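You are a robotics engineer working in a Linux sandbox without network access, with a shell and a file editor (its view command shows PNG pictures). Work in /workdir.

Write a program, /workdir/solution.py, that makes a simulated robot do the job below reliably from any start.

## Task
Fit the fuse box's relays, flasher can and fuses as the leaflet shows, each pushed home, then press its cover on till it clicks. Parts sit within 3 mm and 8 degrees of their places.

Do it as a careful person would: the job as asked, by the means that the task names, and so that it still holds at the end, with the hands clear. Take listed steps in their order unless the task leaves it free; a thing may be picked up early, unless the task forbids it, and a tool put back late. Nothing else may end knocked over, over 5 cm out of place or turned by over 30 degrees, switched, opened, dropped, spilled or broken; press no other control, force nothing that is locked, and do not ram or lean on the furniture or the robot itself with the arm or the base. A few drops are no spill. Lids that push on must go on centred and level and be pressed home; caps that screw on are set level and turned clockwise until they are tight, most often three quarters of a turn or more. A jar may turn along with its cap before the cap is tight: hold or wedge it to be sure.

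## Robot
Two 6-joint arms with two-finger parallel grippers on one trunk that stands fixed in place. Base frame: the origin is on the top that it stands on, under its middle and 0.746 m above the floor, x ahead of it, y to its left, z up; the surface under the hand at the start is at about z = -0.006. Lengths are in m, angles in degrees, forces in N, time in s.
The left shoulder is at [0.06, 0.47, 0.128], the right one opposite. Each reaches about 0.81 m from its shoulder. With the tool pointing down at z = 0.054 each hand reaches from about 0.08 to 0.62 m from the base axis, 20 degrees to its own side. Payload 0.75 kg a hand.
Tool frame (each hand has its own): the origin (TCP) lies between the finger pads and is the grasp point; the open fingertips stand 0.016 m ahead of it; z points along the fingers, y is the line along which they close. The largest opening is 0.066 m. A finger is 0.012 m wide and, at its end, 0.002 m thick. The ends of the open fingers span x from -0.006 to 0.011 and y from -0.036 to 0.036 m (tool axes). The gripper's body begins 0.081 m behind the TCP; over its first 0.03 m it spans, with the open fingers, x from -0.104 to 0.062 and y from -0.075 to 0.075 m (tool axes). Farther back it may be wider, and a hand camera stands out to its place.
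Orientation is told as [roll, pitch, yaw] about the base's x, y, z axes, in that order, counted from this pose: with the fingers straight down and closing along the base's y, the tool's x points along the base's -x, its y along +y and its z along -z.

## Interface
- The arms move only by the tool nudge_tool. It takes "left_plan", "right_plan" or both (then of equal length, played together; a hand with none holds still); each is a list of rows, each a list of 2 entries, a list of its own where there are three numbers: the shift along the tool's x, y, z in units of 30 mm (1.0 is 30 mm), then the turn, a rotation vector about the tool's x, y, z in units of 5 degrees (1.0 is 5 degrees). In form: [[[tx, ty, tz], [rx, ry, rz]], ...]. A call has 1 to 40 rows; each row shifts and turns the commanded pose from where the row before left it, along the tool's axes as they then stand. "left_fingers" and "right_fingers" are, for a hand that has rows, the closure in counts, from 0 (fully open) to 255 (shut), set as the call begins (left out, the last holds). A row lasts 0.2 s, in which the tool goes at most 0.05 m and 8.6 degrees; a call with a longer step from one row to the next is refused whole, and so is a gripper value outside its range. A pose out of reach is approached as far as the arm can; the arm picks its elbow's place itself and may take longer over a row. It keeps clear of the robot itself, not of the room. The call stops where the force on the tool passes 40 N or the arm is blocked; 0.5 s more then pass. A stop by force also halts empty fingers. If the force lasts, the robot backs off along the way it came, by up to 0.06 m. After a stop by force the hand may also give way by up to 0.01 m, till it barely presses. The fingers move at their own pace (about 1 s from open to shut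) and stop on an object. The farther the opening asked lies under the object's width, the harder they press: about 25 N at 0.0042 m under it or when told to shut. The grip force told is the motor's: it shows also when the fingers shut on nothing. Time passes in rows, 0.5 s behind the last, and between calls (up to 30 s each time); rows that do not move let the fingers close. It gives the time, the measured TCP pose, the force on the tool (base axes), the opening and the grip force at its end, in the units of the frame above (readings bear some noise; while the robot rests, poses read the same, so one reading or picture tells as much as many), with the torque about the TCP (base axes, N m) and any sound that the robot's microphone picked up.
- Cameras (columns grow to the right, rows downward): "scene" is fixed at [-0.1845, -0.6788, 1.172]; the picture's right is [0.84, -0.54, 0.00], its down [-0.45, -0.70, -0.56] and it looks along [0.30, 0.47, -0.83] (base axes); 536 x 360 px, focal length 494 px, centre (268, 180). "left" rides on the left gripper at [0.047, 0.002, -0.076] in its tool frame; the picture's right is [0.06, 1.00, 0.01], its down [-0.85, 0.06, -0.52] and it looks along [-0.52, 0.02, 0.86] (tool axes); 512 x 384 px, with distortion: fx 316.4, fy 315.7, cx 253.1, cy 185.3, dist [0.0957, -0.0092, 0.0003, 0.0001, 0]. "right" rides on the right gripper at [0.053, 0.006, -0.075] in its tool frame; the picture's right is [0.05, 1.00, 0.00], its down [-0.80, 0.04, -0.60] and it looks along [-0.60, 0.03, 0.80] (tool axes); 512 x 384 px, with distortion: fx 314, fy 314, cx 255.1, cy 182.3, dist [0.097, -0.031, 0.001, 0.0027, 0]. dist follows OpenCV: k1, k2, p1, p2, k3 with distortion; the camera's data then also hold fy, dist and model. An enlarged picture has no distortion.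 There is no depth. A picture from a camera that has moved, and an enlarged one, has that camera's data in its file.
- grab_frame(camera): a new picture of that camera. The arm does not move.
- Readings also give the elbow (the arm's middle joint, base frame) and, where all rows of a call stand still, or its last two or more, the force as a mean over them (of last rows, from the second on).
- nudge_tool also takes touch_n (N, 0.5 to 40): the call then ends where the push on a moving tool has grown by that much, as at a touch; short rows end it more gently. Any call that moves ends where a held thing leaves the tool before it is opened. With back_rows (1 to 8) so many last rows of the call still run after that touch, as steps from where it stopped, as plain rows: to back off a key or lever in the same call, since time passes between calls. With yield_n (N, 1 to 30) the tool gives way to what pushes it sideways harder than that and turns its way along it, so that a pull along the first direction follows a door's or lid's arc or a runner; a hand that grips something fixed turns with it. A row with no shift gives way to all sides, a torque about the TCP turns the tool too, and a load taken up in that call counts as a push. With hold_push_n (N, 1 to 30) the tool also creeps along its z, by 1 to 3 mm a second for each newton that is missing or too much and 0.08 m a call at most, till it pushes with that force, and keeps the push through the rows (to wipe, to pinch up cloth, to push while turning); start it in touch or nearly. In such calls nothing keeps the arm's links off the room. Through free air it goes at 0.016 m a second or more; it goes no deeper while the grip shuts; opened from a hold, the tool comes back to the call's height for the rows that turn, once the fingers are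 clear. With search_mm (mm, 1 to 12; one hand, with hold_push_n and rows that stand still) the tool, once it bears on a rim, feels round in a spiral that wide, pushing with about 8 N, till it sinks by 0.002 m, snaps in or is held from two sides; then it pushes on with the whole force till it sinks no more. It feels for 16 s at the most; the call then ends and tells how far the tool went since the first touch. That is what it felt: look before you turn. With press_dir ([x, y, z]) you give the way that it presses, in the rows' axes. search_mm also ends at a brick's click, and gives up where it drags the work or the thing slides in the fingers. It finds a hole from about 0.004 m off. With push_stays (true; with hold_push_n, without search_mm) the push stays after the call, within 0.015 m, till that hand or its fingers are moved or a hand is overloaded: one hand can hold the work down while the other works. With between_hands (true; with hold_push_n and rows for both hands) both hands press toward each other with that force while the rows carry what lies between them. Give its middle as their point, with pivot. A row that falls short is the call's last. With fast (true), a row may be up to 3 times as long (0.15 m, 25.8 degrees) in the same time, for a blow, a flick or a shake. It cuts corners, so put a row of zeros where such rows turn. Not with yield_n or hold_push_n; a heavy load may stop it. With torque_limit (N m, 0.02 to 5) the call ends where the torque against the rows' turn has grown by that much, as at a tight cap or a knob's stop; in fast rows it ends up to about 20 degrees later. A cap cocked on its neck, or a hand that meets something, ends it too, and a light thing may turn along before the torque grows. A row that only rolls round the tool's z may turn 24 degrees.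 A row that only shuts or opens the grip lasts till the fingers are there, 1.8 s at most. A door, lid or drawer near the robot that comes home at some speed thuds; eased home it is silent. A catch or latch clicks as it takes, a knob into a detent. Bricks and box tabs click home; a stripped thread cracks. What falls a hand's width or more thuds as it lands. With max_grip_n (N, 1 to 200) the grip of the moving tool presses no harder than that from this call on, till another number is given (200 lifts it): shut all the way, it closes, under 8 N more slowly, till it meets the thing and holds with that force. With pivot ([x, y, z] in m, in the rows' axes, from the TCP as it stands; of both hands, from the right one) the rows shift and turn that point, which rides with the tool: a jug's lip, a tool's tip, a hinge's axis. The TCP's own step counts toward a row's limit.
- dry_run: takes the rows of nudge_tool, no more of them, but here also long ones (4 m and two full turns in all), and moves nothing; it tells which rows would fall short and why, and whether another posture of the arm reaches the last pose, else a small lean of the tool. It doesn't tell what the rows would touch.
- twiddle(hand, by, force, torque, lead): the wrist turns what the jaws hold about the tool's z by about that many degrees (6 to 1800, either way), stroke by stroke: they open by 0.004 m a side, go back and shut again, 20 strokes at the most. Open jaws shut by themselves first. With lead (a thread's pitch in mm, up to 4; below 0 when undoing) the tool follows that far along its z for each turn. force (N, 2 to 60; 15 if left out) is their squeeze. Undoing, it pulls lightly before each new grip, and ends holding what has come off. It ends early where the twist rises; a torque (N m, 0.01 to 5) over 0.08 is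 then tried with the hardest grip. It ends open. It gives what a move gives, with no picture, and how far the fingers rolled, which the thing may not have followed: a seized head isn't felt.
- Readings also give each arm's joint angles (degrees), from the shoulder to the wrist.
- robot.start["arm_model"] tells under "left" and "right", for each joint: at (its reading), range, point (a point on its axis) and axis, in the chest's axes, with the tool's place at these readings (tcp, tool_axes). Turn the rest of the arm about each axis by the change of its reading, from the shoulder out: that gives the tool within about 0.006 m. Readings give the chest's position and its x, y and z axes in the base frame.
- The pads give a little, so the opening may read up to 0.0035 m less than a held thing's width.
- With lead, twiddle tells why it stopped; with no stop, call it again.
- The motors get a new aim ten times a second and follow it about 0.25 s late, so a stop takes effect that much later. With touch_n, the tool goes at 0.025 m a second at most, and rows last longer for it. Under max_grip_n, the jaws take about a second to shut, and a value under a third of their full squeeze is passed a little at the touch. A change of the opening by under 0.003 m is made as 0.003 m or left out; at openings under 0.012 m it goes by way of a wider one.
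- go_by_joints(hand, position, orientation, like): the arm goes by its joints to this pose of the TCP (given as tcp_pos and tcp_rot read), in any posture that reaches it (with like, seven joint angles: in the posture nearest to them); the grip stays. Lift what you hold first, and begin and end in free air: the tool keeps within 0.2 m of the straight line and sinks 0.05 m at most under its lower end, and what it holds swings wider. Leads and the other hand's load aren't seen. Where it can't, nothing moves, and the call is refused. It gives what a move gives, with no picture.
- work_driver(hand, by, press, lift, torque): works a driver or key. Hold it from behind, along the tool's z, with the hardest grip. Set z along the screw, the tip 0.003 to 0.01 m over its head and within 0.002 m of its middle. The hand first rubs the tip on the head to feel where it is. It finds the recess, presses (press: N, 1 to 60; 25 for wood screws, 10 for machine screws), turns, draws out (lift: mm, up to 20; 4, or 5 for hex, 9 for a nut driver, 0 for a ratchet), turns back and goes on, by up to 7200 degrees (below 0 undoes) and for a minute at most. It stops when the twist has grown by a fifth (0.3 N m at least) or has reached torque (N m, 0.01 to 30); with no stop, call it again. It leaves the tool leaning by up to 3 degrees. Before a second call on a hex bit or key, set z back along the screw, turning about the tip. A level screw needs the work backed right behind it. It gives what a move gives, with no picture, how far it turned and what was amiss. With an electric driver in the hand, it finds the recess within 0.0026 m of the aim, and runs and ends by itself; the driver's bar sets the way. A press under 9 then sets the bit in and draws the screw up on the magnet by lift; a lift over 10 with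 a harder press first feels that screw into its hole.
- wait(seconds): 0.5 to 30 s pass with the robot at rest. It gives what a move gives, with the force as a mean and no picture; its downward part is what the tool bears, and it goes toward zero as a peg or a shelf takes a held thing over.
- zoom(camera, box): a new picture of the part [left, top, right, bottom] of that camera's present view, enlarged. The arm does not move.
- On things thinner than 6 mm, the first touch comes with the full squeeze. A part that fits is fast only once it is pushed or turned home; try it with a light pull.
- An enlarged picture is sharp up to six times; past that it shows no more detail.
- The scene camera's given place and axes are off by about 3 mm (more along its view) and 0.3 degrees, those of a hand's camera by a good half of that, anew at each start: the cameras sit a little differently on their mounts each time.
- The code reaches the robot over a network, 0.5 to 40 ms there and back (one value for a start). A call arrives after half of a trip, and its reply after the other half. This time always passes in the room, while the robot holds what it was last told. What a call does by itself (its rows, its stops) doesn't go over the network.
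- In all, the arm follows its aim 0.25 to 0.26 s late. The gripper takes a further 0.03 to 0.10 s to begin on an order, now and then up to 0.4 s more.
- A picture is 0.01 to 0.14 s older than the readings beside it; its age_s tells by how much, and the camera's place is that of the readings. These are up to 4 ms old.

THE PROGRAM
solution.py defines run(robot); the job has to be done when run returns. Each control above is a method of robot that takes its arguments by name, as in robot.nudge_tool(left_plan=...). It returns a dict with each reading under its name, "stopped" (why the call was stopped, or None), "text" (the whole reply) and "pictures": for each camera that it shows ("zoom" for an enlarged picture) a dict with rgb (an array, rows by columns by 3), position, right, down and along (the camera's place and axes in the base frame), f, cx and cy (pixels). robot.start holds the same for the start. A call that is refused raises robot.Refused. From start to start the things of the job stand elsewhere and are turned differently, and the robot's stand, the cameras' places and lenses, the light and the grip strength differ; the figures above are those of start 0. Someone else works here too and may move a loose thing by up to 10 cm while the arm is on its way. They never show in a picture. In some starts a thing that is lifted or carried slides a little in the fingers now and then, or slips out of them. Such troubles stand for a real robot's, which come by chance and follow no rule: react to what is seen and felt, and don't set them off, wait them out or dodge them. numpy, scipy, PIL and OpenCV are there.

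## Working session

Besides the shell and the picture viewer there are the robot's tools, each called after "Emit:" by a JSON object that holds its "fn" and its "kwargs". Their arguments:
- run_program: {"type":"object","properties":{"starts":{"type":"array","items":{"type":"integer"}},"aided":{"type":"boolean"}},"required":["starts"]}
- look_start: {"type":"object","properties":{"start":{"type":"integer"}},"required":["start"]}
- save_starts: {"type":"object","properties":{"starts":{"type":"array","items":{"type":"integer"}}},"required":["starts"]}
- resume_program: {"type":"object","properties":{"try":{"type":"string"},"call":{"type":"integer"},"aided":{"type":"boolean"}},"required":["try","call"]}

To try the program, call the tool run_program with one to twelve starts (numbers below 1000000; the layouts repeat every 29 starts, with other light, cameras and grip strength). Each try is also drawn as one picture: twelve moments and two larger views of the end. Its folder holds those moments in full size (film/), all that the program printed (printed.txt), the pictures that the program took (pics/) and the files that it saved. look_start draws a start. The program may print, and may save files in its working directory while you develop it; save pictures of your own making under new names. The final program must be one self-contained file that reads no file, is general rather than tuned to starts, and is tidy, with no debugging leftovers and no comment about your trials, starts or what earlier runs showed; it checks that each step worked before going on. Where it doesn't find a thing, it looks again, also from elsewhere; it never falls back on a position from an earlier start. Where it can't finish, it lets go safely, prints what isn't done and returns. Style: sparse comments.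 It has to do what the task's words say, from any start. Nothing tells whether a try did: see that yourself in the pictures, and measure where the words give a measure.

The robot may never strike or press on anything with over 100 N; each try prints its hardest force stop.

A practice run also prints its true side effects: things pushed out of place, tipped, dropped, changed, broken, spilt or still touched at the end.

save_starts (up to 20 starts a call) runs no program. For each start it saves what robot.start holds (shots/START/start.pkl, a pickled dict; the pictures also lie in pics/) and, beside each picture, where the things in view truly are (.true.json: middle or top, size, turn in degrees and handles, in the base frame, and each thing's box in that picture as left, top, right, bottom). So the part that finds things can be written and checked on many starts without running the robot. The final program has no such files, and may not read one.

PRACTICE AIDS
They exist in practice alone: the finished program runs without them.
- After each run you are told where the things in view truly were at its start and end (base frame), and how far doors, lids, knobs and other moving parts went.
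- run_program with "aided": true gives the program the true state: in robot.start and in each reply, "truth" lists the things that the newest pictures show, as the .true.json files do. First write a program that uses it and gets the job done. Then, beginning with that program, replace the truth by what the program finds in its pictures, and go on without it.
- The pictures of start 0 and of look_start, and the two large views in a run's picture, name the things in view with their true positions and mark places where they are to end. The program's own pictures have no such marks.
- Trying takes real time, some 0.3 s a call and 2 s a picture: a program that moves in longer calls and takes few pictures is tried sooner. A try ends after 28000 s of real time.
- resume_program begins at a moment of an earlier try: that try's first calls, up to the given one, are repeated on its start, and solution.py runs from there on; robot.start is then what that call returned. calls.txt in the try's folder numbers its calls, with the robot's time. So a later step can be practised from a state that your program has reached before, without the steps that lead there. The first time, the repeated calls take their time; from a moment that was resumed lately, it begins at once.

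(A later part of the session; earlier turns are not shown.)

View /workdir/tmp/m.png

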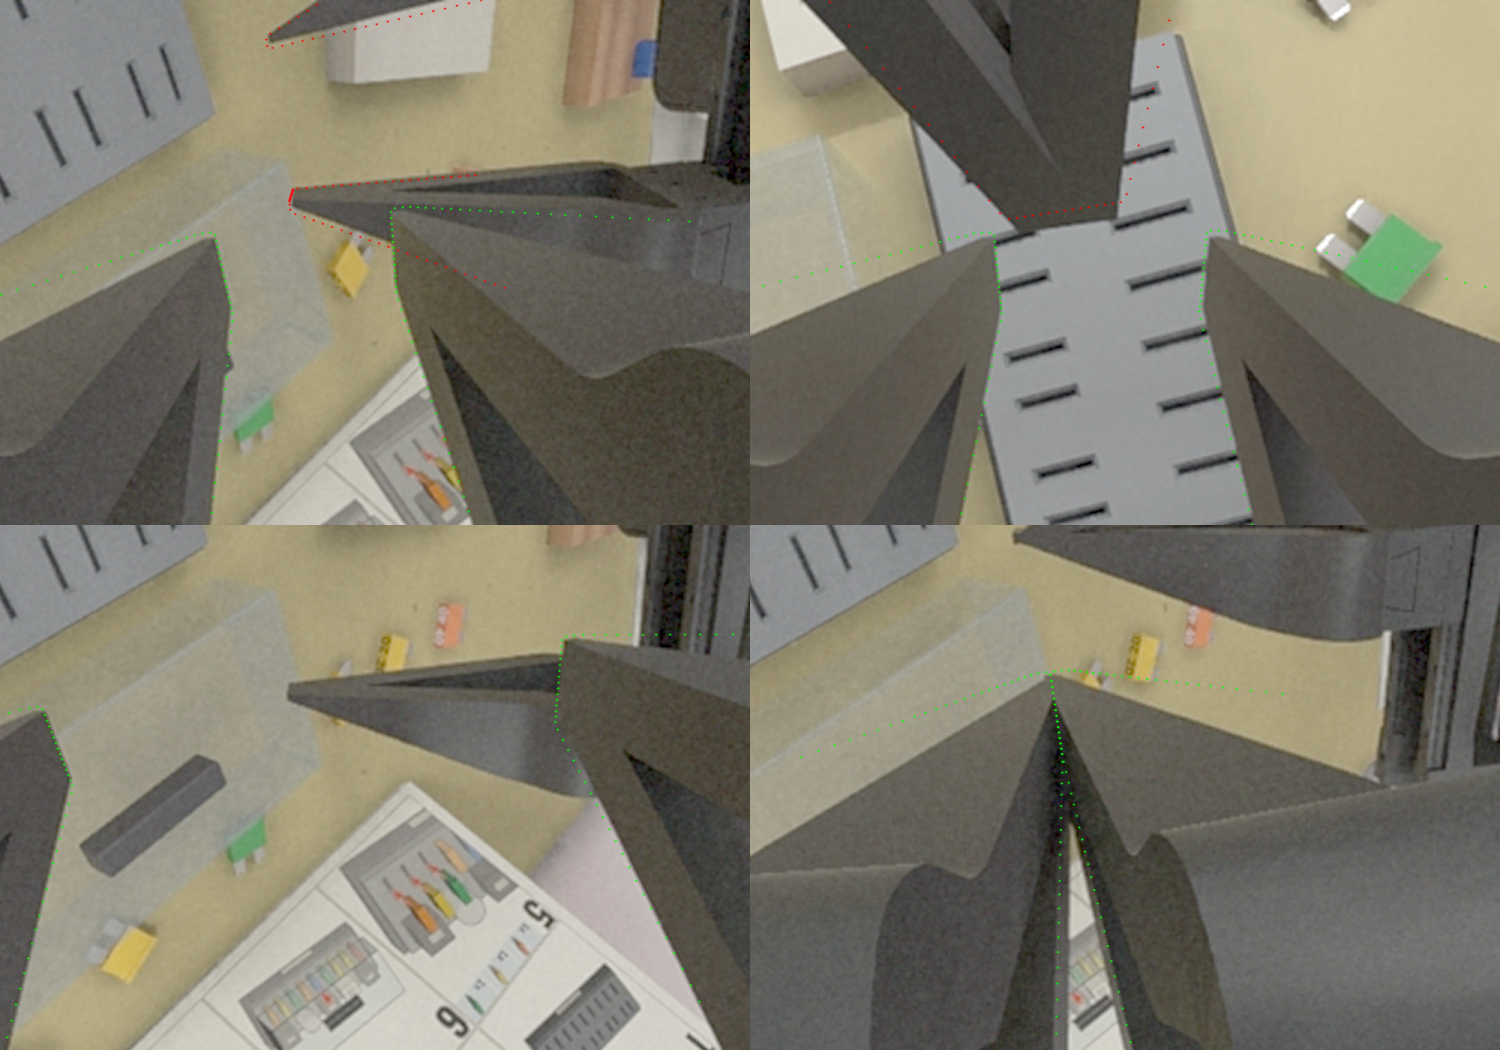

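```bash
cd /workdir && ls && ls src tmp runs && cat src/lib0.py && cat src/a_geom.py src/b_shape.py
```

```text
pics
runs
shots
solution.py
src
start0
tmp
runs:
002_start1
004_start9
005_start9
006_start9
007_start9
008_start9
009_start9
010_start38
010_start67
010_start9

src:
a_geom.py
b_shape.py
c_view.py
e1.py
e2.py
e3.py
e4.py
e5.py
lib0.py

tmp:
c1.pkl
c1.py
c2.py
c3.py
cat.py
dbg.py
f1.py
g1.py
g2.py
g3.py
h1.py
m.png
mont.py
truth.py
import numpy as np, pickle, cv2
from scipy.spatial.transform import Rotation as Ro
R0=np.diag([-1.,1,-1])
def rot(v): return Ro.from_rotvec(np.radians(v)).as_matrix()
def rv(R): return np.degrees(Ro.from_matrix(R).as_rotvec())
def rpy(a): return Ro.from_euler('xyz',a,degrees=True).as_matrix()@R0
class Arm:
    def __init__(s,robot,name):
        s.r=robot; s.n=name; s.read(robot.start); s.cp=s.p.copy(); s.cR=s.R.copy()
    def read(s,r):
        s.last=r; s.p=np.array(r[s.n+'_tcp_pos']); s.R=rpy(r[s.n+'_tcp_rot']); s.q=np.array(r[s.n+'_joint angles']); s.f=np.array(r[s.n+'_force']); s.gap=r[s.n+'_finger_gap']
    def rows(s,poses):
        out=[]
        for p,R in poses:
            out.append([(s.cR.T@(p-s.cp)/0.03).tolist(),(rv(s.cR.T@R)/5).tolist()]); s.cp=np.array(p); s.cR=R
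        return out
    def play(s,poses,fingers=None,**kw):
        if fingers is not None: kw[s.n+'_fingers']=fingers
        for i in range(0,len(poses),40):
            r=s.r.nudge_tool(**{s.n+'_plan':s.rows(poses[i:i+40])},**kw); s.read(r)
            if r['stopped']: print('STOP',r['stopped']); break
        return r
    def line(s,p,R=None,step=0.03,ang=7):
        R=s.cR if R is None else R; p=np.array(p,float)
        w=rv(s.cR.T@R); n=int(max(1,np.ceil(np.linalg.norm(p-s.cp)/step),np.ceil(np.linalg.norm(w)/ang)))
        return [(s.cp+(p-s.cp)*k/n,s.cR@rot(w*k/n)) for k in range(1,n+1)]
    def go(s,p,R=None,step=0.03,**kw): return s.play(s.line(p,R,step),**kw)
    def log(s,t=''):
        print(t,'cmd',np.round(s.cp*1000,1),'err',np.round((s.p-s.cp)*1000,1),'rot',np.round(rv(s.R@s.cR.T),1),'F',s.f,'q',s.q[[0,1,3,4,5,6]],'gap',s.gap)
def Rx(a): return rot([a,0,0])
def Ry(a): return rot([0,a,0])
def Rz(a): return rot([0,0,a])
SH={'left':np.array([0.06,0.47,0.128]),'right':np.array([0.06,-0.47,0.128])}
UP=np.array([0.05955,0,0.3]); FORE=0.3; HAND=0.1997
TOOL=np.array([[0,0,1],[0,1,0],[-1,0,0.]])
def fk(n,q):
    R=Rz(q[0])@Ry(q[1]); e=SH[n]+R@UP
    R=R@Ry(q[2]-90); w=e+R[:,0]*FORE
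    R=R@Rx(q[3])@Ry(q[4])@Rx(q[5])
    return w+R[:,0]*HAND,R@TOOL
def ik(n,p,R,like=None):
    w=p-R[:,2]*HAND-SH[n]; q0=np.degrees(np.arctan2(w[1],w[0])); r=np.hypot(w[0],w[1]); d=np.hypot(r,w[2]); U=np.linalg.norm(UP)
    if d>U+FORE-1e-5: return None
    a=np.degrees(np.arccos((U*U+d*d-FORE**2)/(2*U*d))); b=np.degrees(np.arccos((U*U+FORE**2-d*d)/(2*U*FORE))); o=np.degrees(np.arctan2(UP[0],UP[2]))
    q1=np.degrees(np.arctan2(r,w[2]))-a-o; q2=180-b+o
    M=(Rz(q0)@Ry(q1+q2-90)).T@R@TOOL.T
    q4=np.degrees(np.arccos(np.clip(M[0,0],-1,1))); q3=np.degrees(np.arctan2(M[1,0],-M[2,0])); q5=np.degrees(np.arctan2(M[0,1],M[0,2]))
    s=np.array([q0,q1,q2,q3,q4,q5]); t=np.array([q0,q1,q2,q3%360-180,-q4,q5%360-180])
    if like is not None and np.abs(t-like).sum()<np.abs(s-like).sum(): return t
    return s
def qread(n,r):
    q=np.array(r[n+'_joint angles'])[[0,1,3,4,5,6]]
    return q*np.array([-1,1,1,-1,1,-1]) if n=='left' else q
def jac(n,q):
    p,R=fk(n,q); J=np.zeros((6,6))
    for j in range(6):
        d=np.array(q,float); d[j]+=0.01; p2,R2=fk(n,d)
        J[:3,j]=(p2-p)/np.radians(0.01); J[3:,j]=rv(R2@R.T)/0.01
    return J
def camT(pic): return np.array(pic['position']),np.c_[pic['right'],pic['down'],pic['along']]
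def mount(robot,n):
    s=robot.start; R=rpy(s[n+'_tcp_rot']); c,C=camT(s['pictures'][n]); return R.T@(c-s[n+'_tcp_pos']),R.T@C
def zoom_at(robot,A,X,half):
    c,C=mount(robot,A.n); p=robot.start['pictures'][A.n]; d=(A.R@C).T@(np.array(X)-A.p-A.R@c)
    u=p['cx']+p['f']*d[0]/d[2]; v=p['cy']+p['f']*d[1]/d[2]; h=p['f']*half/d[2]
    b=[max(0,int(u-h*4/3)),max(0,int(v-h)),min(512,int(u+h*4/3)),min(384,int(v+h))]
    return dict(robot.zoom(camera=A.n,box=b)['pictures']['zoom'],p=A.p,R=A.R,q=A.q,gap=A.gap)
def jgo(A,p,R,**kw):
    qa=ik(A.n,A.cp,A.cR); qb=ik(A.n,np.array(p),R); n=int(max(1,np.ceil(np.abs(qb-qa).sum()/7)))
    return A.play([fk(A.n,qa+(qb-qa)*k/n) for k in range(1,n+1)],**kw)
def full(robot,A,box=[0,0,512,384]):
    return dict(robot.zoom(camera=A.n,box=box)['pictures']['zoom'],p=A.p,R=A.R,q=qread(A.n,A.last),gap=A.gap,n=A.n,cp=A.cp,cR=A.cR,F=A.f,M=A.last[A.n+'_wrist_torque'])
"""Fits relays, flasher can and fuses into the fuse box as its leaflet shows, then presses the cover on."""
import cv2
import numpy as np
from scipy import ndimage
from scipy.spatial import ConvexHull
from scipy.spatial.transform import Rotation

MM = 0.001
X, Y, Z = np.eye(3)


# ---------------------------------------------------------------- poses

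def rot(degrees):
    return cv2.Rodrigues(np.radians(np.asarray(degrees, float)))[0]


def rotvec(R):
    return np.degrees(Rotation.from_matrix(R[:3, :3]).as_rotvec())


def pose(R=None, p=None):
    T = np.eye(4)
    if R is not None:
        T[:3, :3] = R[:3, :3]
    if p is not None:
        T[:3, 3] = p
    return T


def shift(p):
    return pose(p=p)


def turn(degrees):
    return pose(rot(degrees))


def inv(T):
    return pose(T[:3, :3].T, -T[:3, :3].T @ T[:3, 3])


def apply(T, points):
    return np.asarray(points, float) @ T[:3, :3].T + T[:3, 3]


def norm(v):
    return np.linalg.norm(v, axis=-1)


def unit(v):
    v = np.asarray(v, float)
    return v / np.maximum(norm(v), 1e-12)[..., None]


def heading(v):
    return np.degrees(np.arctan2(v[1], v[0]))


def wrap(angle, period=360):
    return (angle + period / 2) % period - period / 2


def apart(A, B):
    """Distance (m) and angle (degrees) between two poses."""
    return norm(A[:3, 3] - B[:3, 3]), norm(rotvec(A[:3, :3].T @ B[:3, :3]))


def blend(A, B, t):
    return pose(A[:3, :3] @ rot(t * rotvec(A[:3, :3].T @ B[:3, :3])), (1 - t) * A[:3, 3] + t * B[:3, 3])


# ---------------------------------------------------------------- shapes

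class Shape:
    """Points on the edges of convex solids; sizes are given in mm and scaled."""

    def __init__(self, scale, spacing):
        self.unit, self.spacing = scale * MM, spacing
        self.rows, self.solids, self.corners = [], [], []

    def edge(self, a, b, face1, face2, radius=0.0, mode="any", dark=(0, 0, 0), tag=0, spacing=None):
        """mode: 'any' is seen with either face, 'outline' with one, 'both' with both."""
        a, b = np.array(a, float), np.array(b, float)
        n = max(1, int(round(norm(b - a) / (spacing or self.spacing))))
        kind = ("any", "outline", "both").index(mode)
        for t in (np.arange(n) + 0.5) / n:
            self.rows.append(np.r_[(a + t * (b - a)) * self.unit, unit(b - a), unit(face1), unit(face2), dark,
                                   radius * self.unit, kind, len(self.solids), tag])

    def solid(self, corners):
        corners = np.array(corners, float) * self.unit
        self.solids.append(np.unique(ConvexHull(corners).equations.round(7), axis=0))
        self.corners.append(corners)

    def block(self, low, high, radius=0.0, tag=0, spacing=None, skip=()):
        ends = np.array([np.add(low, radius), np.subtract(high, radius)], float)
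        for along in range(3):
            u, v = (along + 1) % 3, (along + 2) % 3
            for i in (0, 1):
                for j in (0, 1):
                    if (u, i) in skip or (v, j) in skip:
                        continue
                    a, b = ends[0].copy(), ends[1].copy()
                    a[u] = b[u] = ends[i, u]
                    a[v] = b[v] = ends[j, v]
                    self.edge(a, b, np.eye(3)[u] * (2 * i - 1), np.eye(3)[v] * (2 * j - 1), radius,
                              tag=tag, spacing=spacing)
        self.solid([(x, y, z) for x in (low[0], high[0]) for y in (low[1], high[1]) for z in (low[2], high[2])])

    def drum(self, r, low, high, radius=0.0, sides=40):
        ring = [rot(Z * 360 * k / sides) @ X for k in range(sides + 2)]
        for a, b, c in zip(ring, ring[1:], ring[2:]):
            for z, face, bend in ((low, -Z, 0.0), (high - radius, Z, radius)):
                self.edge(a * (r - bend) + Z * z, b * (r - bend) + Z * z, a + b, face, bend)
            self.edge(b * r + Z * low, b * r + Z * (high - radius), a + b, b + c, mode="outline")
        self.solid([a * r + Z * z for a in ring[:sides:2] for z in (low, high)])

    def done(self):
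        rows = np.array(self.rows)
        self.point, self.tangent, self.face1, self.face2, self.dark = np.split(rows[:, :15], 5, axis=1)
        self.radius, self.mode, self.owner, self.tag = rows[:, 15:].T
        corners = np.vstack(self.corners)
        self.centre = (corners.min(0) + corners.max(0)) / 2
        return self

    def hides(self, points, eye, owner=None):
        hidden = np.zeros(len(points), bool)
        for k, planes in enumerate(self.solids):
            start = points @ planes[:, :3].T + planes[:, 3] + 0.12 * MM
            rate = (eye - points) @ planes[:, :3].T
            t = -start / np.where(np.abs(rate) < 1e-12, 1e-12, rate)
            enter = np.where(rate <= -1e-12, t, 0).max(1).clip(0)
            hit = enter < np.where(rate > -1e-12, t, 1).min(1).clip(None, 1)
            hidden |= hit if owner is None else hit & (owner != k)
        return hidden

    def seen_from(self, eye):
        """Indices and places of the edge points that an eye at this place sees."""
        sight = unit(eye - self.point)
        one, two = (sight * self.face1).sum(1) > 0, (sight * self.face2).sum(1) > 0
        index = np.flatnonzero(np.choose(self.mode.astype(int), [one | two, one ^ two, one & two]))
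        out = unit(self.face1[index] + self.face2[index])
        side = unit(np.cross(self.tangent[index], sight[index]))
        side *= np.sign((side * out).sum(1))[:, None]
        points = self.point[index] + self.radius[index, None] * np.where((one ^ two)[index, None], side, out)
        clear = ~self.hides(points, eye, self.owner[index])
        return index[clear], points[clear]


BLADE = 11.0
HEIGHT = {"fuse": 22.0, "relay": 25.0, "can": 30.0}
SEATS = [(40.0 * (k - 2), 24.5) for k in range(5)] + [(21.0 * (k - 4), -24.0) for k in range(9)]
BOX_HEIGHT = 30.0
BODY, BLADES, LABEL, FIRST_SEAT = 0, 1, 2, 10


def part_shape(kind, scale):
    shape = Shape(scale, 1.6)
    if kind == "fuse":
        shape.block((-3.4, -14, 0), (3.4, 14, 19.6), 0.6, skip=[(2, 1)])
        shape.block((-4.5, -14.6, 18.9), (4.5, 14.6, 22), 0.6)
        blades = [(0, y, 4.1) for y in (-8.25, 8.25)]
    else:
        blades = [(x, y, 3.2) for x in (-8, 8) for y in (-6, 6)]
    if kind == "relay":
        for s in (-1, 1):
            shape.edge((7.5 * s, -5.1, 25.1), (7.5 * s, 5.1, 25.1), Z, Z, tag=LABEL)
            shape.edge((-7.5, 5.1 * s, 25.1), (7.5, 5.1 * s, 25.1), Z, Z, tag=LABEL)
        shape.block((-14, -14, 0), (14, 14, 25), 1.0)
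    if kind == "can":
        shape.drum(14.8, 0, 3)
        shape.drum(14, 3, 30, 1.9)
    for x, y, w in blades:
        shape.block((x - 1, y - w, 1.5 - BLADE), (x + 1, y + w, 0), tag=BLADES, skip=[(2, 0)])
        for s in (-1, 1):
            shape.edge((x + 0.3 * s, y - w + 0.8, -BLADE), (x + 0.3 * s, y + w - 0.8, -BLADE),
                       -Z, X * s - 0.45 * Z, mode="outline", tag=BLADES)
    return shape.done()


def box_shape(scale, fitted, spacing=4.0):
    """The fuse box about the middle of its deck; fitted gives the kind of part in each filled seat."""
    shape = Shape(scale, spacing)
    for seat, (x, y) in enumerate(SEATS):
        length = 9.9 if seat < 5 else 13.0
        for dx in () if seat in fitted else (-8, 8) if seat < 5 else (0,):
            middle = np.array([x + dx, y, 0])
            for out, along in ((X * 1.15, Y * length), (-X * 1.15, Y * length),
                               (Y * length, X * 1.15), (-Y * length, X * 1.15)):
                bevel, low, high = Z - unit(out), middle + out - Z * 1.15, middle + out + unit(out) * 1.2
                marks = dict(dark=-unit(out), tag=FIRST_SEAT + seat)
                shape.edge(low - along, low + along, bevel, bevel, **marks)
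                shape.edge(high - along, high + along, Z, bevel, mode="outline", **marks)
    shape.block((-102, -46.3, -10), (102, 46.3, 0))
    shape.block((-107.1, -51.2, -30.2), (107.1, 51.2, -10), 2.5, spacing=2 * spacing)
    for seat, kind in fitted.items():
        x, y = SEATS[seat]
        a, b = (5.5, 15.5) if kind == "fuse" else (15, 15)
        shape.solid([(x + i, y + j, z) for i in (-a, a) for j in (-b, b) for z in (0, HEIGHT[kind] + 1)])
    return shape.done()
```

```bash
cd /workdir && cat src/c_view.py && cat src/e5.py && cat tmp/dbg.py tmp/f1.py tmp/c3.py tmp/g2.py tmp/truth.py
```

```text
# ---------------------------------------------------------------- pictures

def sample(image, uv):
    uv = np.asarray(uv, np.float32)
    flat = uv.reshape(uv.shape[0], -1, 2)
    out = cv2.remap(image, flat, None, cv2.INTER_LINEAR, borderMode=cv2.BORDER_REPLICATE)
    return out.reshape(uv.shape[:-1] + image.shape[2:])


class View:
    """An undistorted picture, the pose of its camera and a mask of what the robot hides in it."""

    def __init__(self, picture, camera):
        self.rgb = np.ascontiguousarray(picture["rgb"])
        self.f = picture["f"]
        self.centre = np.array([picture["cx"], picture["cy"]]) - 0.5
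        self.size = np.array(self.rgb.shape[1::-1])
        self.camera = camera
        self.hidden = np.zeros(self.rgb.shape[:2], np.uint8)
        self.tone = np.log(cv2.GaussianBlur(self.rgb.astype(np.float32), (0, 0), 0.9) + 25)
        self.channels = {}

    def project(self, points):
        local = apply(inv(self.camera), points)
        return self.centre + self.f * local[..., :2] / np.maximum(local[..., 2:], 1e-3)

    def rays(self, uv):
        flat = (np.asarray(uv, float) - self.centre) / self.f
        return unit(np.concatenate([flat, np.ones_like(flat[..., :1])], -1) @ self.camera[:3, :3].T)

    def on_level(self, uv, z):
        rays, eye = self.rays(uv), self.camera[:3, 3]
        return eye + rays * (z - eye[2]) / np.minimum(rays[..., 2:], -1e-3)

    def pixels(self, point):
        """Pixels per metre at this point."""
        return self.f / max(apply(inv(self.camera), point)[2], 0.02)

    def shows(self, uv, margin=3):
        inside = np.all((uv >= margin) & (uv <= self.size - 1 - margin), axis=-1)
        at = np.clip(np.round(uv), 0, self.size - 1).astype(int)
        return inside & (self.hidden[at[..., 1], at[..., 0]] == 0)

    def hide(self, corners, margin=0.0):
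        corners = corners[apply(inv(self.camera), corners)[:, 2] > 0.01]
        if len(corners) >= 3:
            hull = cv2.convexHull(np.clip(self.project(corners), -2e4, 2e4).astype(np.int32))
            cv2.fillConvexPoly(self.hidden, hull, 1)
            cv2.polylines(self.hidden, [hull], True, 1, 1 + int(2 * margin * min(map(self.pixels, corners))))

    def outline(self, shape, T):
        """The shape's visible edge points: index, place, pixel, normal in the picture, and its dark side."""
        index, local = shape.seen_from(apply(inv(T), self.camera[:3, 3]))
        points = apply(T, local)
        uv = self.project(points)
        along = unit(self.project(points + shape.tangent[index] @ T[:3, :3].T * 1e-4) - uv)
        normal = along[:, ::-1] * [-1, 1]
        dark = ((self.project(points + shape.dark[index] @ T[:3, :3].T * 1e-4) - uv) * normal).sum(1)
        return index, points, uv, normal, np.sign(dark.round(6))

    def edge_channels(self, step):
        """Edge strength for each of 12 directions, on a grid of step pixels."""
        if step not in self.channels:
            tone = cv2.GaussianBlur(self.tone, (0, 0), max(0.5, 0.3 * step))
            gx, gy = (cv2.Sobel(tone, cv2.CV_32F, *d, scale=0.125) for d in ((1, 0), (0, 1)))
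            xx, xy, yy = (gx * gx).sum(2), (gx * gy).sum(2), (gy * gy).sum(2)
            angle, power = 0.5 * np.arctan2(2 * xy, xx - yy), np.hypot(2 * xy, xx - yy)
            floor = max(12 * float(np.median(power)), (0.09 / max(3.0, step)) ** 2)
            strength = power / (power + floor + 0.5 * cv2.GaussianBlur(power, (0, 0), 1.5 * step))
            layers = []
            for k in range(12):
                layer = (strength * np.cos(angle - np.pi * k / 12) ** 16).astype(np.float32)
                layer[self.hidden > 0] = 0.15
                layers.append(cv2.dilate(layer, np.ones((step | 1, step | 1), np.uint8))[::step, ::step])
            self.channels[step] = np.array(layers)
        return self.channels[step]

    def edges_along(self, uv, normal, dark, reach):
        """The strongest edges across each point: their offsets in pixels and weights."""
        offsets = np.arange(-reach - 2, reach + 3)
        line = uv[:, None] + normal[:, None] * offsets[:, None]
        along = (normal[:, ::-1] * [1, -1])[:, None]
        profile = sum(sample(self.tone, line + along * k) for k in (-3, -1.5, 0, 1.5, 3)) / 5
        slope = (profile[:, 2:] - profile[:, :-2]) / 2
        size = np.where(dark[:, None] * slope.sum(2) > 0, 0, norm(slope))
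        left, mid, right = size[:, :-2], size[:, 1:-1], size[:, 2:]
        peak = (mid > left) & (mid >= right) & self.shows(line[:, 2:-2], 1)
        place = offsets[2:-2] + 0.5 * (right - left) / np.maximum(2 * mid - left - right, 1e-9)
        power = np.where(peak, mid, 0) ** 2
        floor = max(3.5 * float(np.median(norm(slope))), 0.012) ** 2
        rival = np.where(dark == 0, 0.06, 1.0)[:, None] * power.max(1, keepdims=True)
        weight = power / (power + min(floor, 0.03 ** 2) + np.maximum(rival - power, 0))
        best = np.argsort(-weight, axis=1)[:, :5]
        weight = np.take_along_axis(weight, best, 1)
        return np.where(weight > 0, np.take_along_axis(place, best, 1), 0), weight ** 2


class Fit:
    """A shape's pose as found in a picture, and how many of its edges were there."""

    def __init__(self, T, support=(), tags=(), information=None):
        self.T, self.support, self.tags, self.information = T, np.array(support), np.array(tags), information
        self.score = float(self.support.sum() / (len(self.support) + 4))

    def share(self, tags):
        chosen = np.isin(self.tags, tags)
        return float(self.support[chosen].sum() / (chosen.sum() + 1))


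def belief(metres, degrees, axes=np.eye(3)):
    """The information matrix of a pose that is known this well along and about these axes."""
    A = np.kron(np.eye(2), axes[:3, :3])
    return A @ np.diag(np.r_[np.ones(3) * metres, np.ones(3) * np.radians(degrees)] ** -2.0) @ A.T


def refine(view, shape, T, prior, reach, anchor=None, rounds=5):
    """Moves a pose until the shape's edges lie on the picture's; the anchor pose pulls with the prior's weight."""
    anchor = T if anchor is None else anchor
    fine = float(np.clip(0.13 * MM * view.pixels(apply(T, shape.centre)), 0.8, 1.6))
    wide = max(reach * view.pixels(apply(T, shape.centre)) / 2, 1.5 * fine)
    sigmas = np.geomspace(wide, fine, rounds * 3).reshape(rounds, 3)
    for stage in list(sigmas) + [[fine] * 3]:
        index, points, uv, normal, dark = view.outline(shape, T)
        seen = view.shows(uv)
        if seen.sum() < 12:
            return Fit(T)
        index, points, uv, normal, dark = index[seen], points[seen], uv[seen], normal[seen], dark[seen]
        offsets, weights = view.edges_along(uv, normal, dark, int(2.5 * stage[0]) + 2)
        middle = apply(T, shape.centre)
        local = apply(inv(view.camera), points)
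        push = np.c_[normal, -(normal * local[:, :2]).sum(1) / local[:, 2]] * view.f / local[:, 2:]
        push = push @ view.camera[:3, :3].T
        J = np.c_[push, np.cross(points - middle, push)]
        away = np.r_[middle - apply(anchor, shape.centre), np.radians(rotvec(T[:3, :3] @ anchor[:3, :3].T))]
        step = np.zeros(6)
        for sigma in np.repeat(stage, 2):
            likely = weights * np.exp(-0.5 * ((offsets - (J @ step)[:, None]) / sigma) ** 2)
            total = likely.sum(1)
            target = (likely * offsets).sum(1) / (total + 1e-12)
            trust = total / (total + 0.15) / (2 * sigma) ** 2
            information = (J.T * trust) @ J
            step = np.linalg.solve(information + prior, J.T @ (trust * target) - prior @ away)
        T = shift(middle + step[:3]) @ turn(np.degrees(step[3:])) @ shift(-middle) @ T
    support = (np.sqrt(weights) * np.exp(-0.5 * ((offsets - (J @ step)[:, None]) / (1.3 * fine)) ** 2)).max(1)
    return Fit(T, support, shape.tag[index], information)


def slide(view, shape, poses, reach, grain, keep=4):
    """Slides each pose's outline over the picture; gives the best (score, moved pose, pose)."""
    pixels = view.pixels(apply(poses[0], shape.centre))
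    step = int(np.clip(round(grain * pixels), 1, 10))
    n = int(np.clip(reach * pixels / step, 1, 110))
    layers = np.pad(view.edge_channels(step), ((0, 0), (2 * n, 2 * n), (2 * n, 2 * n)), constant_values=0.15)
    grid = np.arange(-n, n + 1)
    far = 0.03 * (grid[:, None] ** 2 + grid ** 2) / n ** 2
    found = []
    for T in poses:
        _, _, uv, normal, _ = view.outline(shape, T)
        cells = np.round(uv / step).astype(int) + n
        bins = np.round(np.arctan2(normal[:, 1], normal[:, 0]) * 12 / np.pi).astype(int) % 12
        near = np.all((cells >= 0) & (cells + 2 * n < layers.shape[:0:-1]), axis=1)
        total = np.zeros((2 * n + 1, 2 * n + 1), np.float32)
        for (u, v), k in zip(cells[near], bins[near]):
            total += layers[k, v:v + 2 * n + 1, u:u + 2 * n + 1]
        total = total / (near.sum() + 4) - far
        middle = apply(T, shape.centre)
        for _ in range(min(keep, 1 + 8 // len(poses))):
            v, u = np.unravel_index(total.argmax(), total.shape)
            moved = view.camera[:3, :2] @ [u - n, v - n] * step / view.pixels(middle)
            found.append((float(total[v, u]), shift(moved) @ T, T))
            total[max(v - 3, 0):v + 4, max(u - 3, 0):u + 4] = -1
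    return sorted(found, key=lambda item: -item[0])[:keep]


def run(robot):
    L=Arm(robot,'left'); Rr=Arm(robot,'right'); pics=[]; rng=np.random.default_rng(1); fing=[]
    X=np.array([0.25,-0.016,0.024])
    for A,O,sg in ((Rr,L,-1),(L,Rr,1)):
        jgo(O,[0.25,-sg*0.35,0.25],R0); jgo(A,[0.25,sg*0.1,0.2],R0); c,C=mount(robot,A.n); k=0
        while k<26:
            R=rot([rng.uniform(-30,30)-sg*10,rng.uniform(-30,30),0])@Rz(rng.uniform(-130,130)-sg*65)@R0
            ray=C@np.array([rng.uniform(-.2,.2),-0.33,1]); ray/=np.linalg.norm(ray); p=X+[0,rng.uniform(-.04,.04),0]-R@(c+ray*rng.uniform(0.16,0.36)); q=ik(A.n,p,R)
            if q is None or q[2]<25 or not 20<q[4]<122 or abs(q[5])>165 or p[2]<0.12 or (p-0.15*R[:,2])[0]<0.17 or p[0]>0.38: continue
            k+=1; q0=qread(A.n,A.last); jgo(A,p,R); pics.append(dict(full(robot,A),q0=q0,kind='big'))
        jgo(A,[0.27,sg*0.03,0.12],R0); q=ik(A.n,A.cp,A.cR)
        for j in range(6):
            for d in (3,-3):
                A.play([fk(A.n,q+np.eye(6)[j]*d*a) for a in (1,1,0.5,0)]); pics.append(dict(full(robot,A),kind='lash',j=j,d=d))
    s=np.sqrt(.5)
    RL=np.c_[[0,-s,s],[-1,0,0],[0,-s,-s]]; RR=np.c_[[-1,0,0],[0,s,s],[0,s,-s]]
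    if np.linalg.det(RL)<0: RL[:,1]*=-1
    H=np.array([0.25,0,0.16])
    jgo(L,H-0.06*RL[:,2],RL); jgo(Rr,H-0.08*RR[:,2],RR); L.go(H-0.012*RL[:,2],fingers=150)
    for d in (0.07,0.05,0.035,0.025,0.018):
        r=Rr.go(H-d*RR[:,2],fingers=170,step=0.01); Rr.log(str(d)); L.read(r); fing.append((full(robot,Rr),full(robot,L)))
    print(robot.dry_run(right_plan=[[[0,0,0.1],[0,0,0]]]*10)['text'])
    robot.zoom(camera='scene',box=[180,100,330,200])
    Rr.go(H-0.1*RR[:,2])
    for f in (0,128,255):
        for A in (L,Rr): A.play([(A.cp,A.cR)]*5,fingers=f); pics.append(dict(full(robot,A),kind='fing'))
    pickle.dump((pics,fing),open('e5.pkl','wb'))
import pickle,glob,sys,time
import numpy as np,cv2
np.set_printoptions(suppress=True,linewidth=200,precision=2)
def draw(view,items,k=1,text='',gain=1.0):
    im=cv2.resize(view.rgb[...,::-1].copy(),None,fx=k,fy=k,interpolation=cv2.INTER_CUBIC)
    if gain!=1: im=(255*(im/255.)**(1/gain)).astype(np.uint8)
    cs,_=cv2.findContours(cv2.resize(view.hidden,None,fx=k,fy=k,interpolation=cv2.INTER_NEAREST),cv2.RETR_LIST,cv2.CHAIN_APPROX_SIMPLE); cv2.drawContours(im,cs,-1,(255,0,255),1)
    for (shape,T),col in zip(items,[(0,255,0),(0,0,255),(255,255,0),(255,0,0)]*9):
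        uv=view.outline(shape,T)[2]
        for u in (uv+0.5)*k-0.5:
            if np.abs(u).max()<5000: cv2.circle(im,tuple(np.round(u*16).astype(int).tolist()),12,col,-1,cv2.LINE_AA,4)
    cv2.putText(im,text,(3,14),0,0.45,(0,0,0),3); cv2.putText(im,text,(3,14),0,0.45,(0,255,255),1)
    return im
def sheet(ims,cols,out='/workdir/tmp/m.png',sc=1):
    H=max(i.shape[0] for i in ims); W=max(i.shape[1] for i in ims)
    ims=[np.pad(i,((0,H-i.shape[0]),(0,W-i.shape[1]),(0,0))) for i in ims]
    while len(ims)%cols: ims.append(ims[0]*0)
    im=np.vstack([np.hstack(ims[i:i+cols]) for i in range(0,len(ims),cols)])
    cv2.imwrite(out,im if sc==1 else cv2.resize(im,None,fx=sc,fy=sc,interpolation=cv2.INTER_AREA))
__name__='x'
exec(open('/workdir/src/lib0.py').read()); exec(open('/workdir/tmp/g2.py').read())
pics,fing=pickle.load(open(f'/workdir/runs/010_start9/e5.pkl','rb'))
OFF={'right':([-1.47,-2.1,-0.06,0,0.19,0],[0.08,0.04,0.2,-0.22,0.95,0.23]),'left':([-1.64,0.72,-0.7,-0.07,0.22,0.03],[-0.93,1.05,-0.28,2.33,0.15,4.97])}
def hand(p):
    a,R=fk(p['n'],ik(p['n'],p['p'],p['R'])+OFF[p['n']][1]); return pose(R,a)
def view(p):
    C=pose(Rotation.from_matrix(np.c_[p['right'],p['down'],p['along']]).as_matrix(),p['position']); m=np.array(OFF[p['n']][0])
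    return View(p,hand(p)@pose(rot(m[3:]),m[:3]*MM)@inv(pose(p['R'],p['p']))@C)
def fingers(p,gap):
    s=Shape(1,2)
    for sg in (-1,1):
        c=np.array([[(x,sg*(gap*500+y),z) for x,y in ((a,i),(b,i),(b,o),(a,o))] for z,a,b,i,o in ((p['zt'],p['x0'],p['x1'],p['y0'],p['y1']),(-25,p['X0'],p['X1'],p['Y0'],p['Y1']))])
        mid=c.mean((0,1)); N=[unit(np.cross(c[0,(k+1)%4]-c[0,k],c[1,k]-c[0,k])) for k in range(4)]; N=[n*np.sign(n@(c[0,k]-mid)) for k,n in enumerate(N)]
        for k in range(4):
            s.edge(c[0,k],c[1,k],N[k-1],N[k],mode='outline'); s.edge(c[0,k],c[0,(k+1)%4],Z,N[k],mode='outline',spacing=0.8)
        s.solid(c.reshape(-1,3))
    return s.done()
par=dict(zt=16,x0=-3.5,x1=8.5,y0=0,y1=2,X0=-16,X1=21,Y0=4,Y1=18)
ims=[]
for a,b in ((fing[0][0],fing[0][1]),(fing[3][1],fing[3][0])):
    v=view(a); ims.append(draw(v,[(fingers(par,a['gap']),hand(a)),(fingers(par,b['gap']),hand(b))],k=3,gain=2)[:700,300:1300])
for a in [p for p in pics if p['kind']=='fing'][1::4]:
    ims.append(draw(view(a),[(fingers(par,a['gap']),hand(a))],k=3,gain=2)[100:800,300:1300])
sheet(ims,2,sc=0.75)
for f in ('src/lib0','src/a_geom','tmp/dbg'): exec(open(f'/workdir/{f}.py').read())
from scipy.optimize import least_squares
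out=pickle.load(open('/workdir/tmp/c1.pkl','rb')); T0=pose(rot(Z*-82),[0.25,-0.016,0.024])
def energy(q):
    R=Ry(q[1]); e=R@UP; R=R@Ry(q[2]-90); w=e+R[:,0]*FORE; R=R@Rx(q[3])@Ry(q[4])@Rx(q[5])@TOOL
    return 9.81*(0.8*0.7*e[2]+0.75*(0.45*e[2]+0.55*w[2])+0.75*(w+R@[-0.008,0,0.09])[2])
def grav(q): return np.array([(energy(q-d)-energy(q+d))/np.radians(0.2) for d in np.eye(6)*0.1])
for s,D in out.items():
    for d in D:
        d['qq']=ik(d['n'],d['p'],d['R']); d['g']=grav(d['qq']); d['rel']=inv(pose(d['R'],d['p']))@d['B']; d['e']=ik(d['n'],d['cp'],d['cR'])-d['qq']
        d['dir']=np.sign(d['qq']-d['q0']) if 'q0' in d else np.sign(d['e']); d['c']=apply(inv(pose(d['R'],d['p'])),d['C'][:3,3])
    D=[d for d in D if d['kind']=='big']
    for name,use in (('off',[0]),('off+g',[0,1]),('+sg',[0,1,2]),('+dir',[0,1,2,3]),('+gain',[0,1,2,3,4])):
        K=len(use)*6+6
        def res(x,raw=False):
            B=shift(x[:3]*MM)@T0@turn(x[3:6]); r=[]
            for d in D:
                a=x[7:7+K] if d['n']=='right' else x[7+K:]
                F=np.array([np.ones(6),d['g'],np.tanh(d['g']/0.03),d['dir'],(d['qq']-[60*np.sign(d['qq'][0]),10,80,0,80,0])/100])[use]
                p,R=fk(d['n'],d['qq']+(a[6:].reshape(-1,6)*F).sum(0)); rel=d['rel'].copy(); rel[:3,3]=d['c']+(rel[:3,3]-d['c'])*(1+x[6]/100)
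                T=pose(R,p)@pose(rot(a[3:6]),a[:3]*MM)@rel
                r.append(np.r_[(T[:3,3]-B[:3,3])*1000,rotvec(T@inv(B))])
            r=np.array(r)
            if raw: return r
            pr=np.r_[[1]*3,0.02,0.02,0.5,2,np.tile(np.r_[[2]*3,[0.3]*3,[4]*6,[2]*(K-12)],2)]
            return np.r_[(r/[1,1,1,.3,.3,.3]).ravel(),x/pr]
        x=np.zeros(7+2*K)
        for it in range(3):
            r=res(x); J=np.array([(res(x+e*1e-3)-r)/1e-3 for e in np.eye(len(x))]).T; x=x-np.linalg.lstsq(J,r,rcond=None)[0]
        print(s,name,res(x,1).std(0),x[:7])
        if name in('+dir','off+g'): print(np.hstack([x[7:7+K].reshape(-1,6),x[7+K:].reshape(-1,6)]))
for f in ('src/a_geom','src/b_shape','src/c_view','tmp/dbg'): exec(open(f'/workdir/{f}.py').read())
pics=pickle.load(open('/workdir/runs/009_start9/e4.pkl','rb'))
V=[View(p,pose(np.c_[p['right'],p['down'],p['along']],p['position'])) for p in pics]
def tune(make,par,free,views,Ts,its=6,pri=belief(0.05,10)):
    for it in range(its):
        sh=make(par); rows=[]; res=[]
        Ts=[refine(v,sh,T,pri,0.001 if it<3 else 0.0005).T for v,T in zip(views,Ts)]
        alt=[make({**par,k:par[k]+1e-3}) for k in free]
        for i,(v,T) in enumerate(zip(views,Ts)):
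            idx,P,uv,n,dark=v.outline(sh,T); sg=max(1.0,v.pixels(P.mean(0))*0.0008/(1+it)**1.2)
            o,w=v.edges_along(uv,n,dark,int(3*sg)+2); l=w*np.exp(-.5*(o/sg)**2); t=(l*o).sum(1)/(l.sum(1)+1e-12); tr=np.sqrt(l.sum(1)/(l.sum(1)+0.15))*v.shows(uv)
            J=np.zeros((len(uv),len(free)+6*len(views)))
            for k,a in enumerate(alt):
                if len(a.point)!=len(sh.point): continue
                out=(apply(inv(T),P)-sh.point[idx])/np.maximum(sh.radius[idx],1e-9)[:,None]
                d=a.point[idx]-sh.point[idx]+out*(a.radius-sh.radius)[idx,None]
                J[:,k]=((v.project(P+d@T[:3,:3].T)-uv)*n).sum(1)/1e-3
            for k in range(6):
                d=np.eye(3)[k]*1e-6 if k<3 else np.cross(np.eye(3)[k-3],P-P.mean(0))*1e-5
                J[:,len(free)+6*i+k]=((v.project(P+d)-uv)*n).sum(1)/1e-3
            rows.append(J*tr[:,None]); res.append(t*tr)
        A=np.vstack(rows); b=np.concatenate(res); d=np.linalg.solve(A.T@A+np.eye(A.shape[1])*0.05,A.T@b)
        for k,x in zip(free,d): par[k]+=x
    print({k:round(float(x),2) for k,x in par.items()},'rms',b.std().round(2))
    return Ts
def box(p):
    s=Shape(0.943,4)
    for x,y,l in [(21*(k-4),p['fy'],p['fl']) for k in range(9)]+[(p['rp']*(k-2)+d*p['rd'],p['ry'],p['rl']) for k in range(5) for d in (-1,1)]:
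        for out,al,a,b in ((X,Y,p['w'],l),(-X,Y,p['w'],l),(Y,X,l,p['w']),(-Y,X,l,p['w'])):
            c=np.array([x,y,0]); bev=unit(Z*p['c']-out*p['d'])
            s.edge(c+out*a-al*b-Z*p['d'],c+out*a+al*b-Z*p['d'],bev,bev,dark=-out)
            s.edge(c+out*(a+p['c'])-al*b,c+out*(a+p['c'])+al*b,Z,bev)
    s.block((-p['tx'],-p['ty'],-p['th']),(p['tx'],p['ty'],0))
    s.block((-p['bx'],-p['by'],-p['bh']),(p['bx'],p['by'],-p['th']),p['r'])
    return s.done()
if __name__=='__main__':
    par=dict(fy=-24.5,fl=12.2,rp=40,rd=8,ry=25,rl=9.3,w=1.2,c=1.2,d=1.5,tx=102,ty=47,th=10,bx=106,by=50.5,bh=30,r=1.5)
    sh=box(par); T0=pose(rot(Z*-82),[0.25,-0.016,0.024]); views=[V[i] for i in (4,5,7,8)]; Ts=[]
    for v in views:
        t=time.time()
        c=slide(v,sh,[shift(Z*h)@T0@turn(Z*a) for a in range(-6,7,2) for h in (-0.01,0,0.01,0.02)],0.03,0.002)
        fs=[refine(v,sh,T,belief(0.02,4),0.004) for _,T,_ in c]; f=max(fs,key=lambda f:f.score); print([round(x[0],2) for x in c],[round(x.score,2) for x in fs],time.time()-t); Ts.append(f.T)
    views.append(V[6]); Ts.append(Ts[1])
    Ts=tune(box,par,list(par),views,Ts,8)
    for T in Ts: print(T[:3,3]*1000,rotvec(T@inv(T0)))
    sheet([draw(v,[(box(par),T)],gain=1.4) for v,T in zip(views,Ts)],3)
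import json,sys,glob
def truth(s):
    T=[]
    for c in ['scene','left','right']:
        for t in json.load(open(f'shots/{s}/pics/000_{c}.true.json'))['things']:
            if not any(u['name']==t['name'] and u['centre']==t['centre'] for u in T): T.append(t)
    return T
if __name__=='__main__':
    for s in list(range(31))+[58]:
        T=truth(s)
        print(s,len(T),[ (t['name'][-5:],t['centre'],t['size'],t['yaw']) for t in T if 'box' in t['name']])
        print('     ',sorted(set((t['name'].split()[-1],tuple(t['size']),t['tilt']) for t in T if 'box' not in t['name'])))
```

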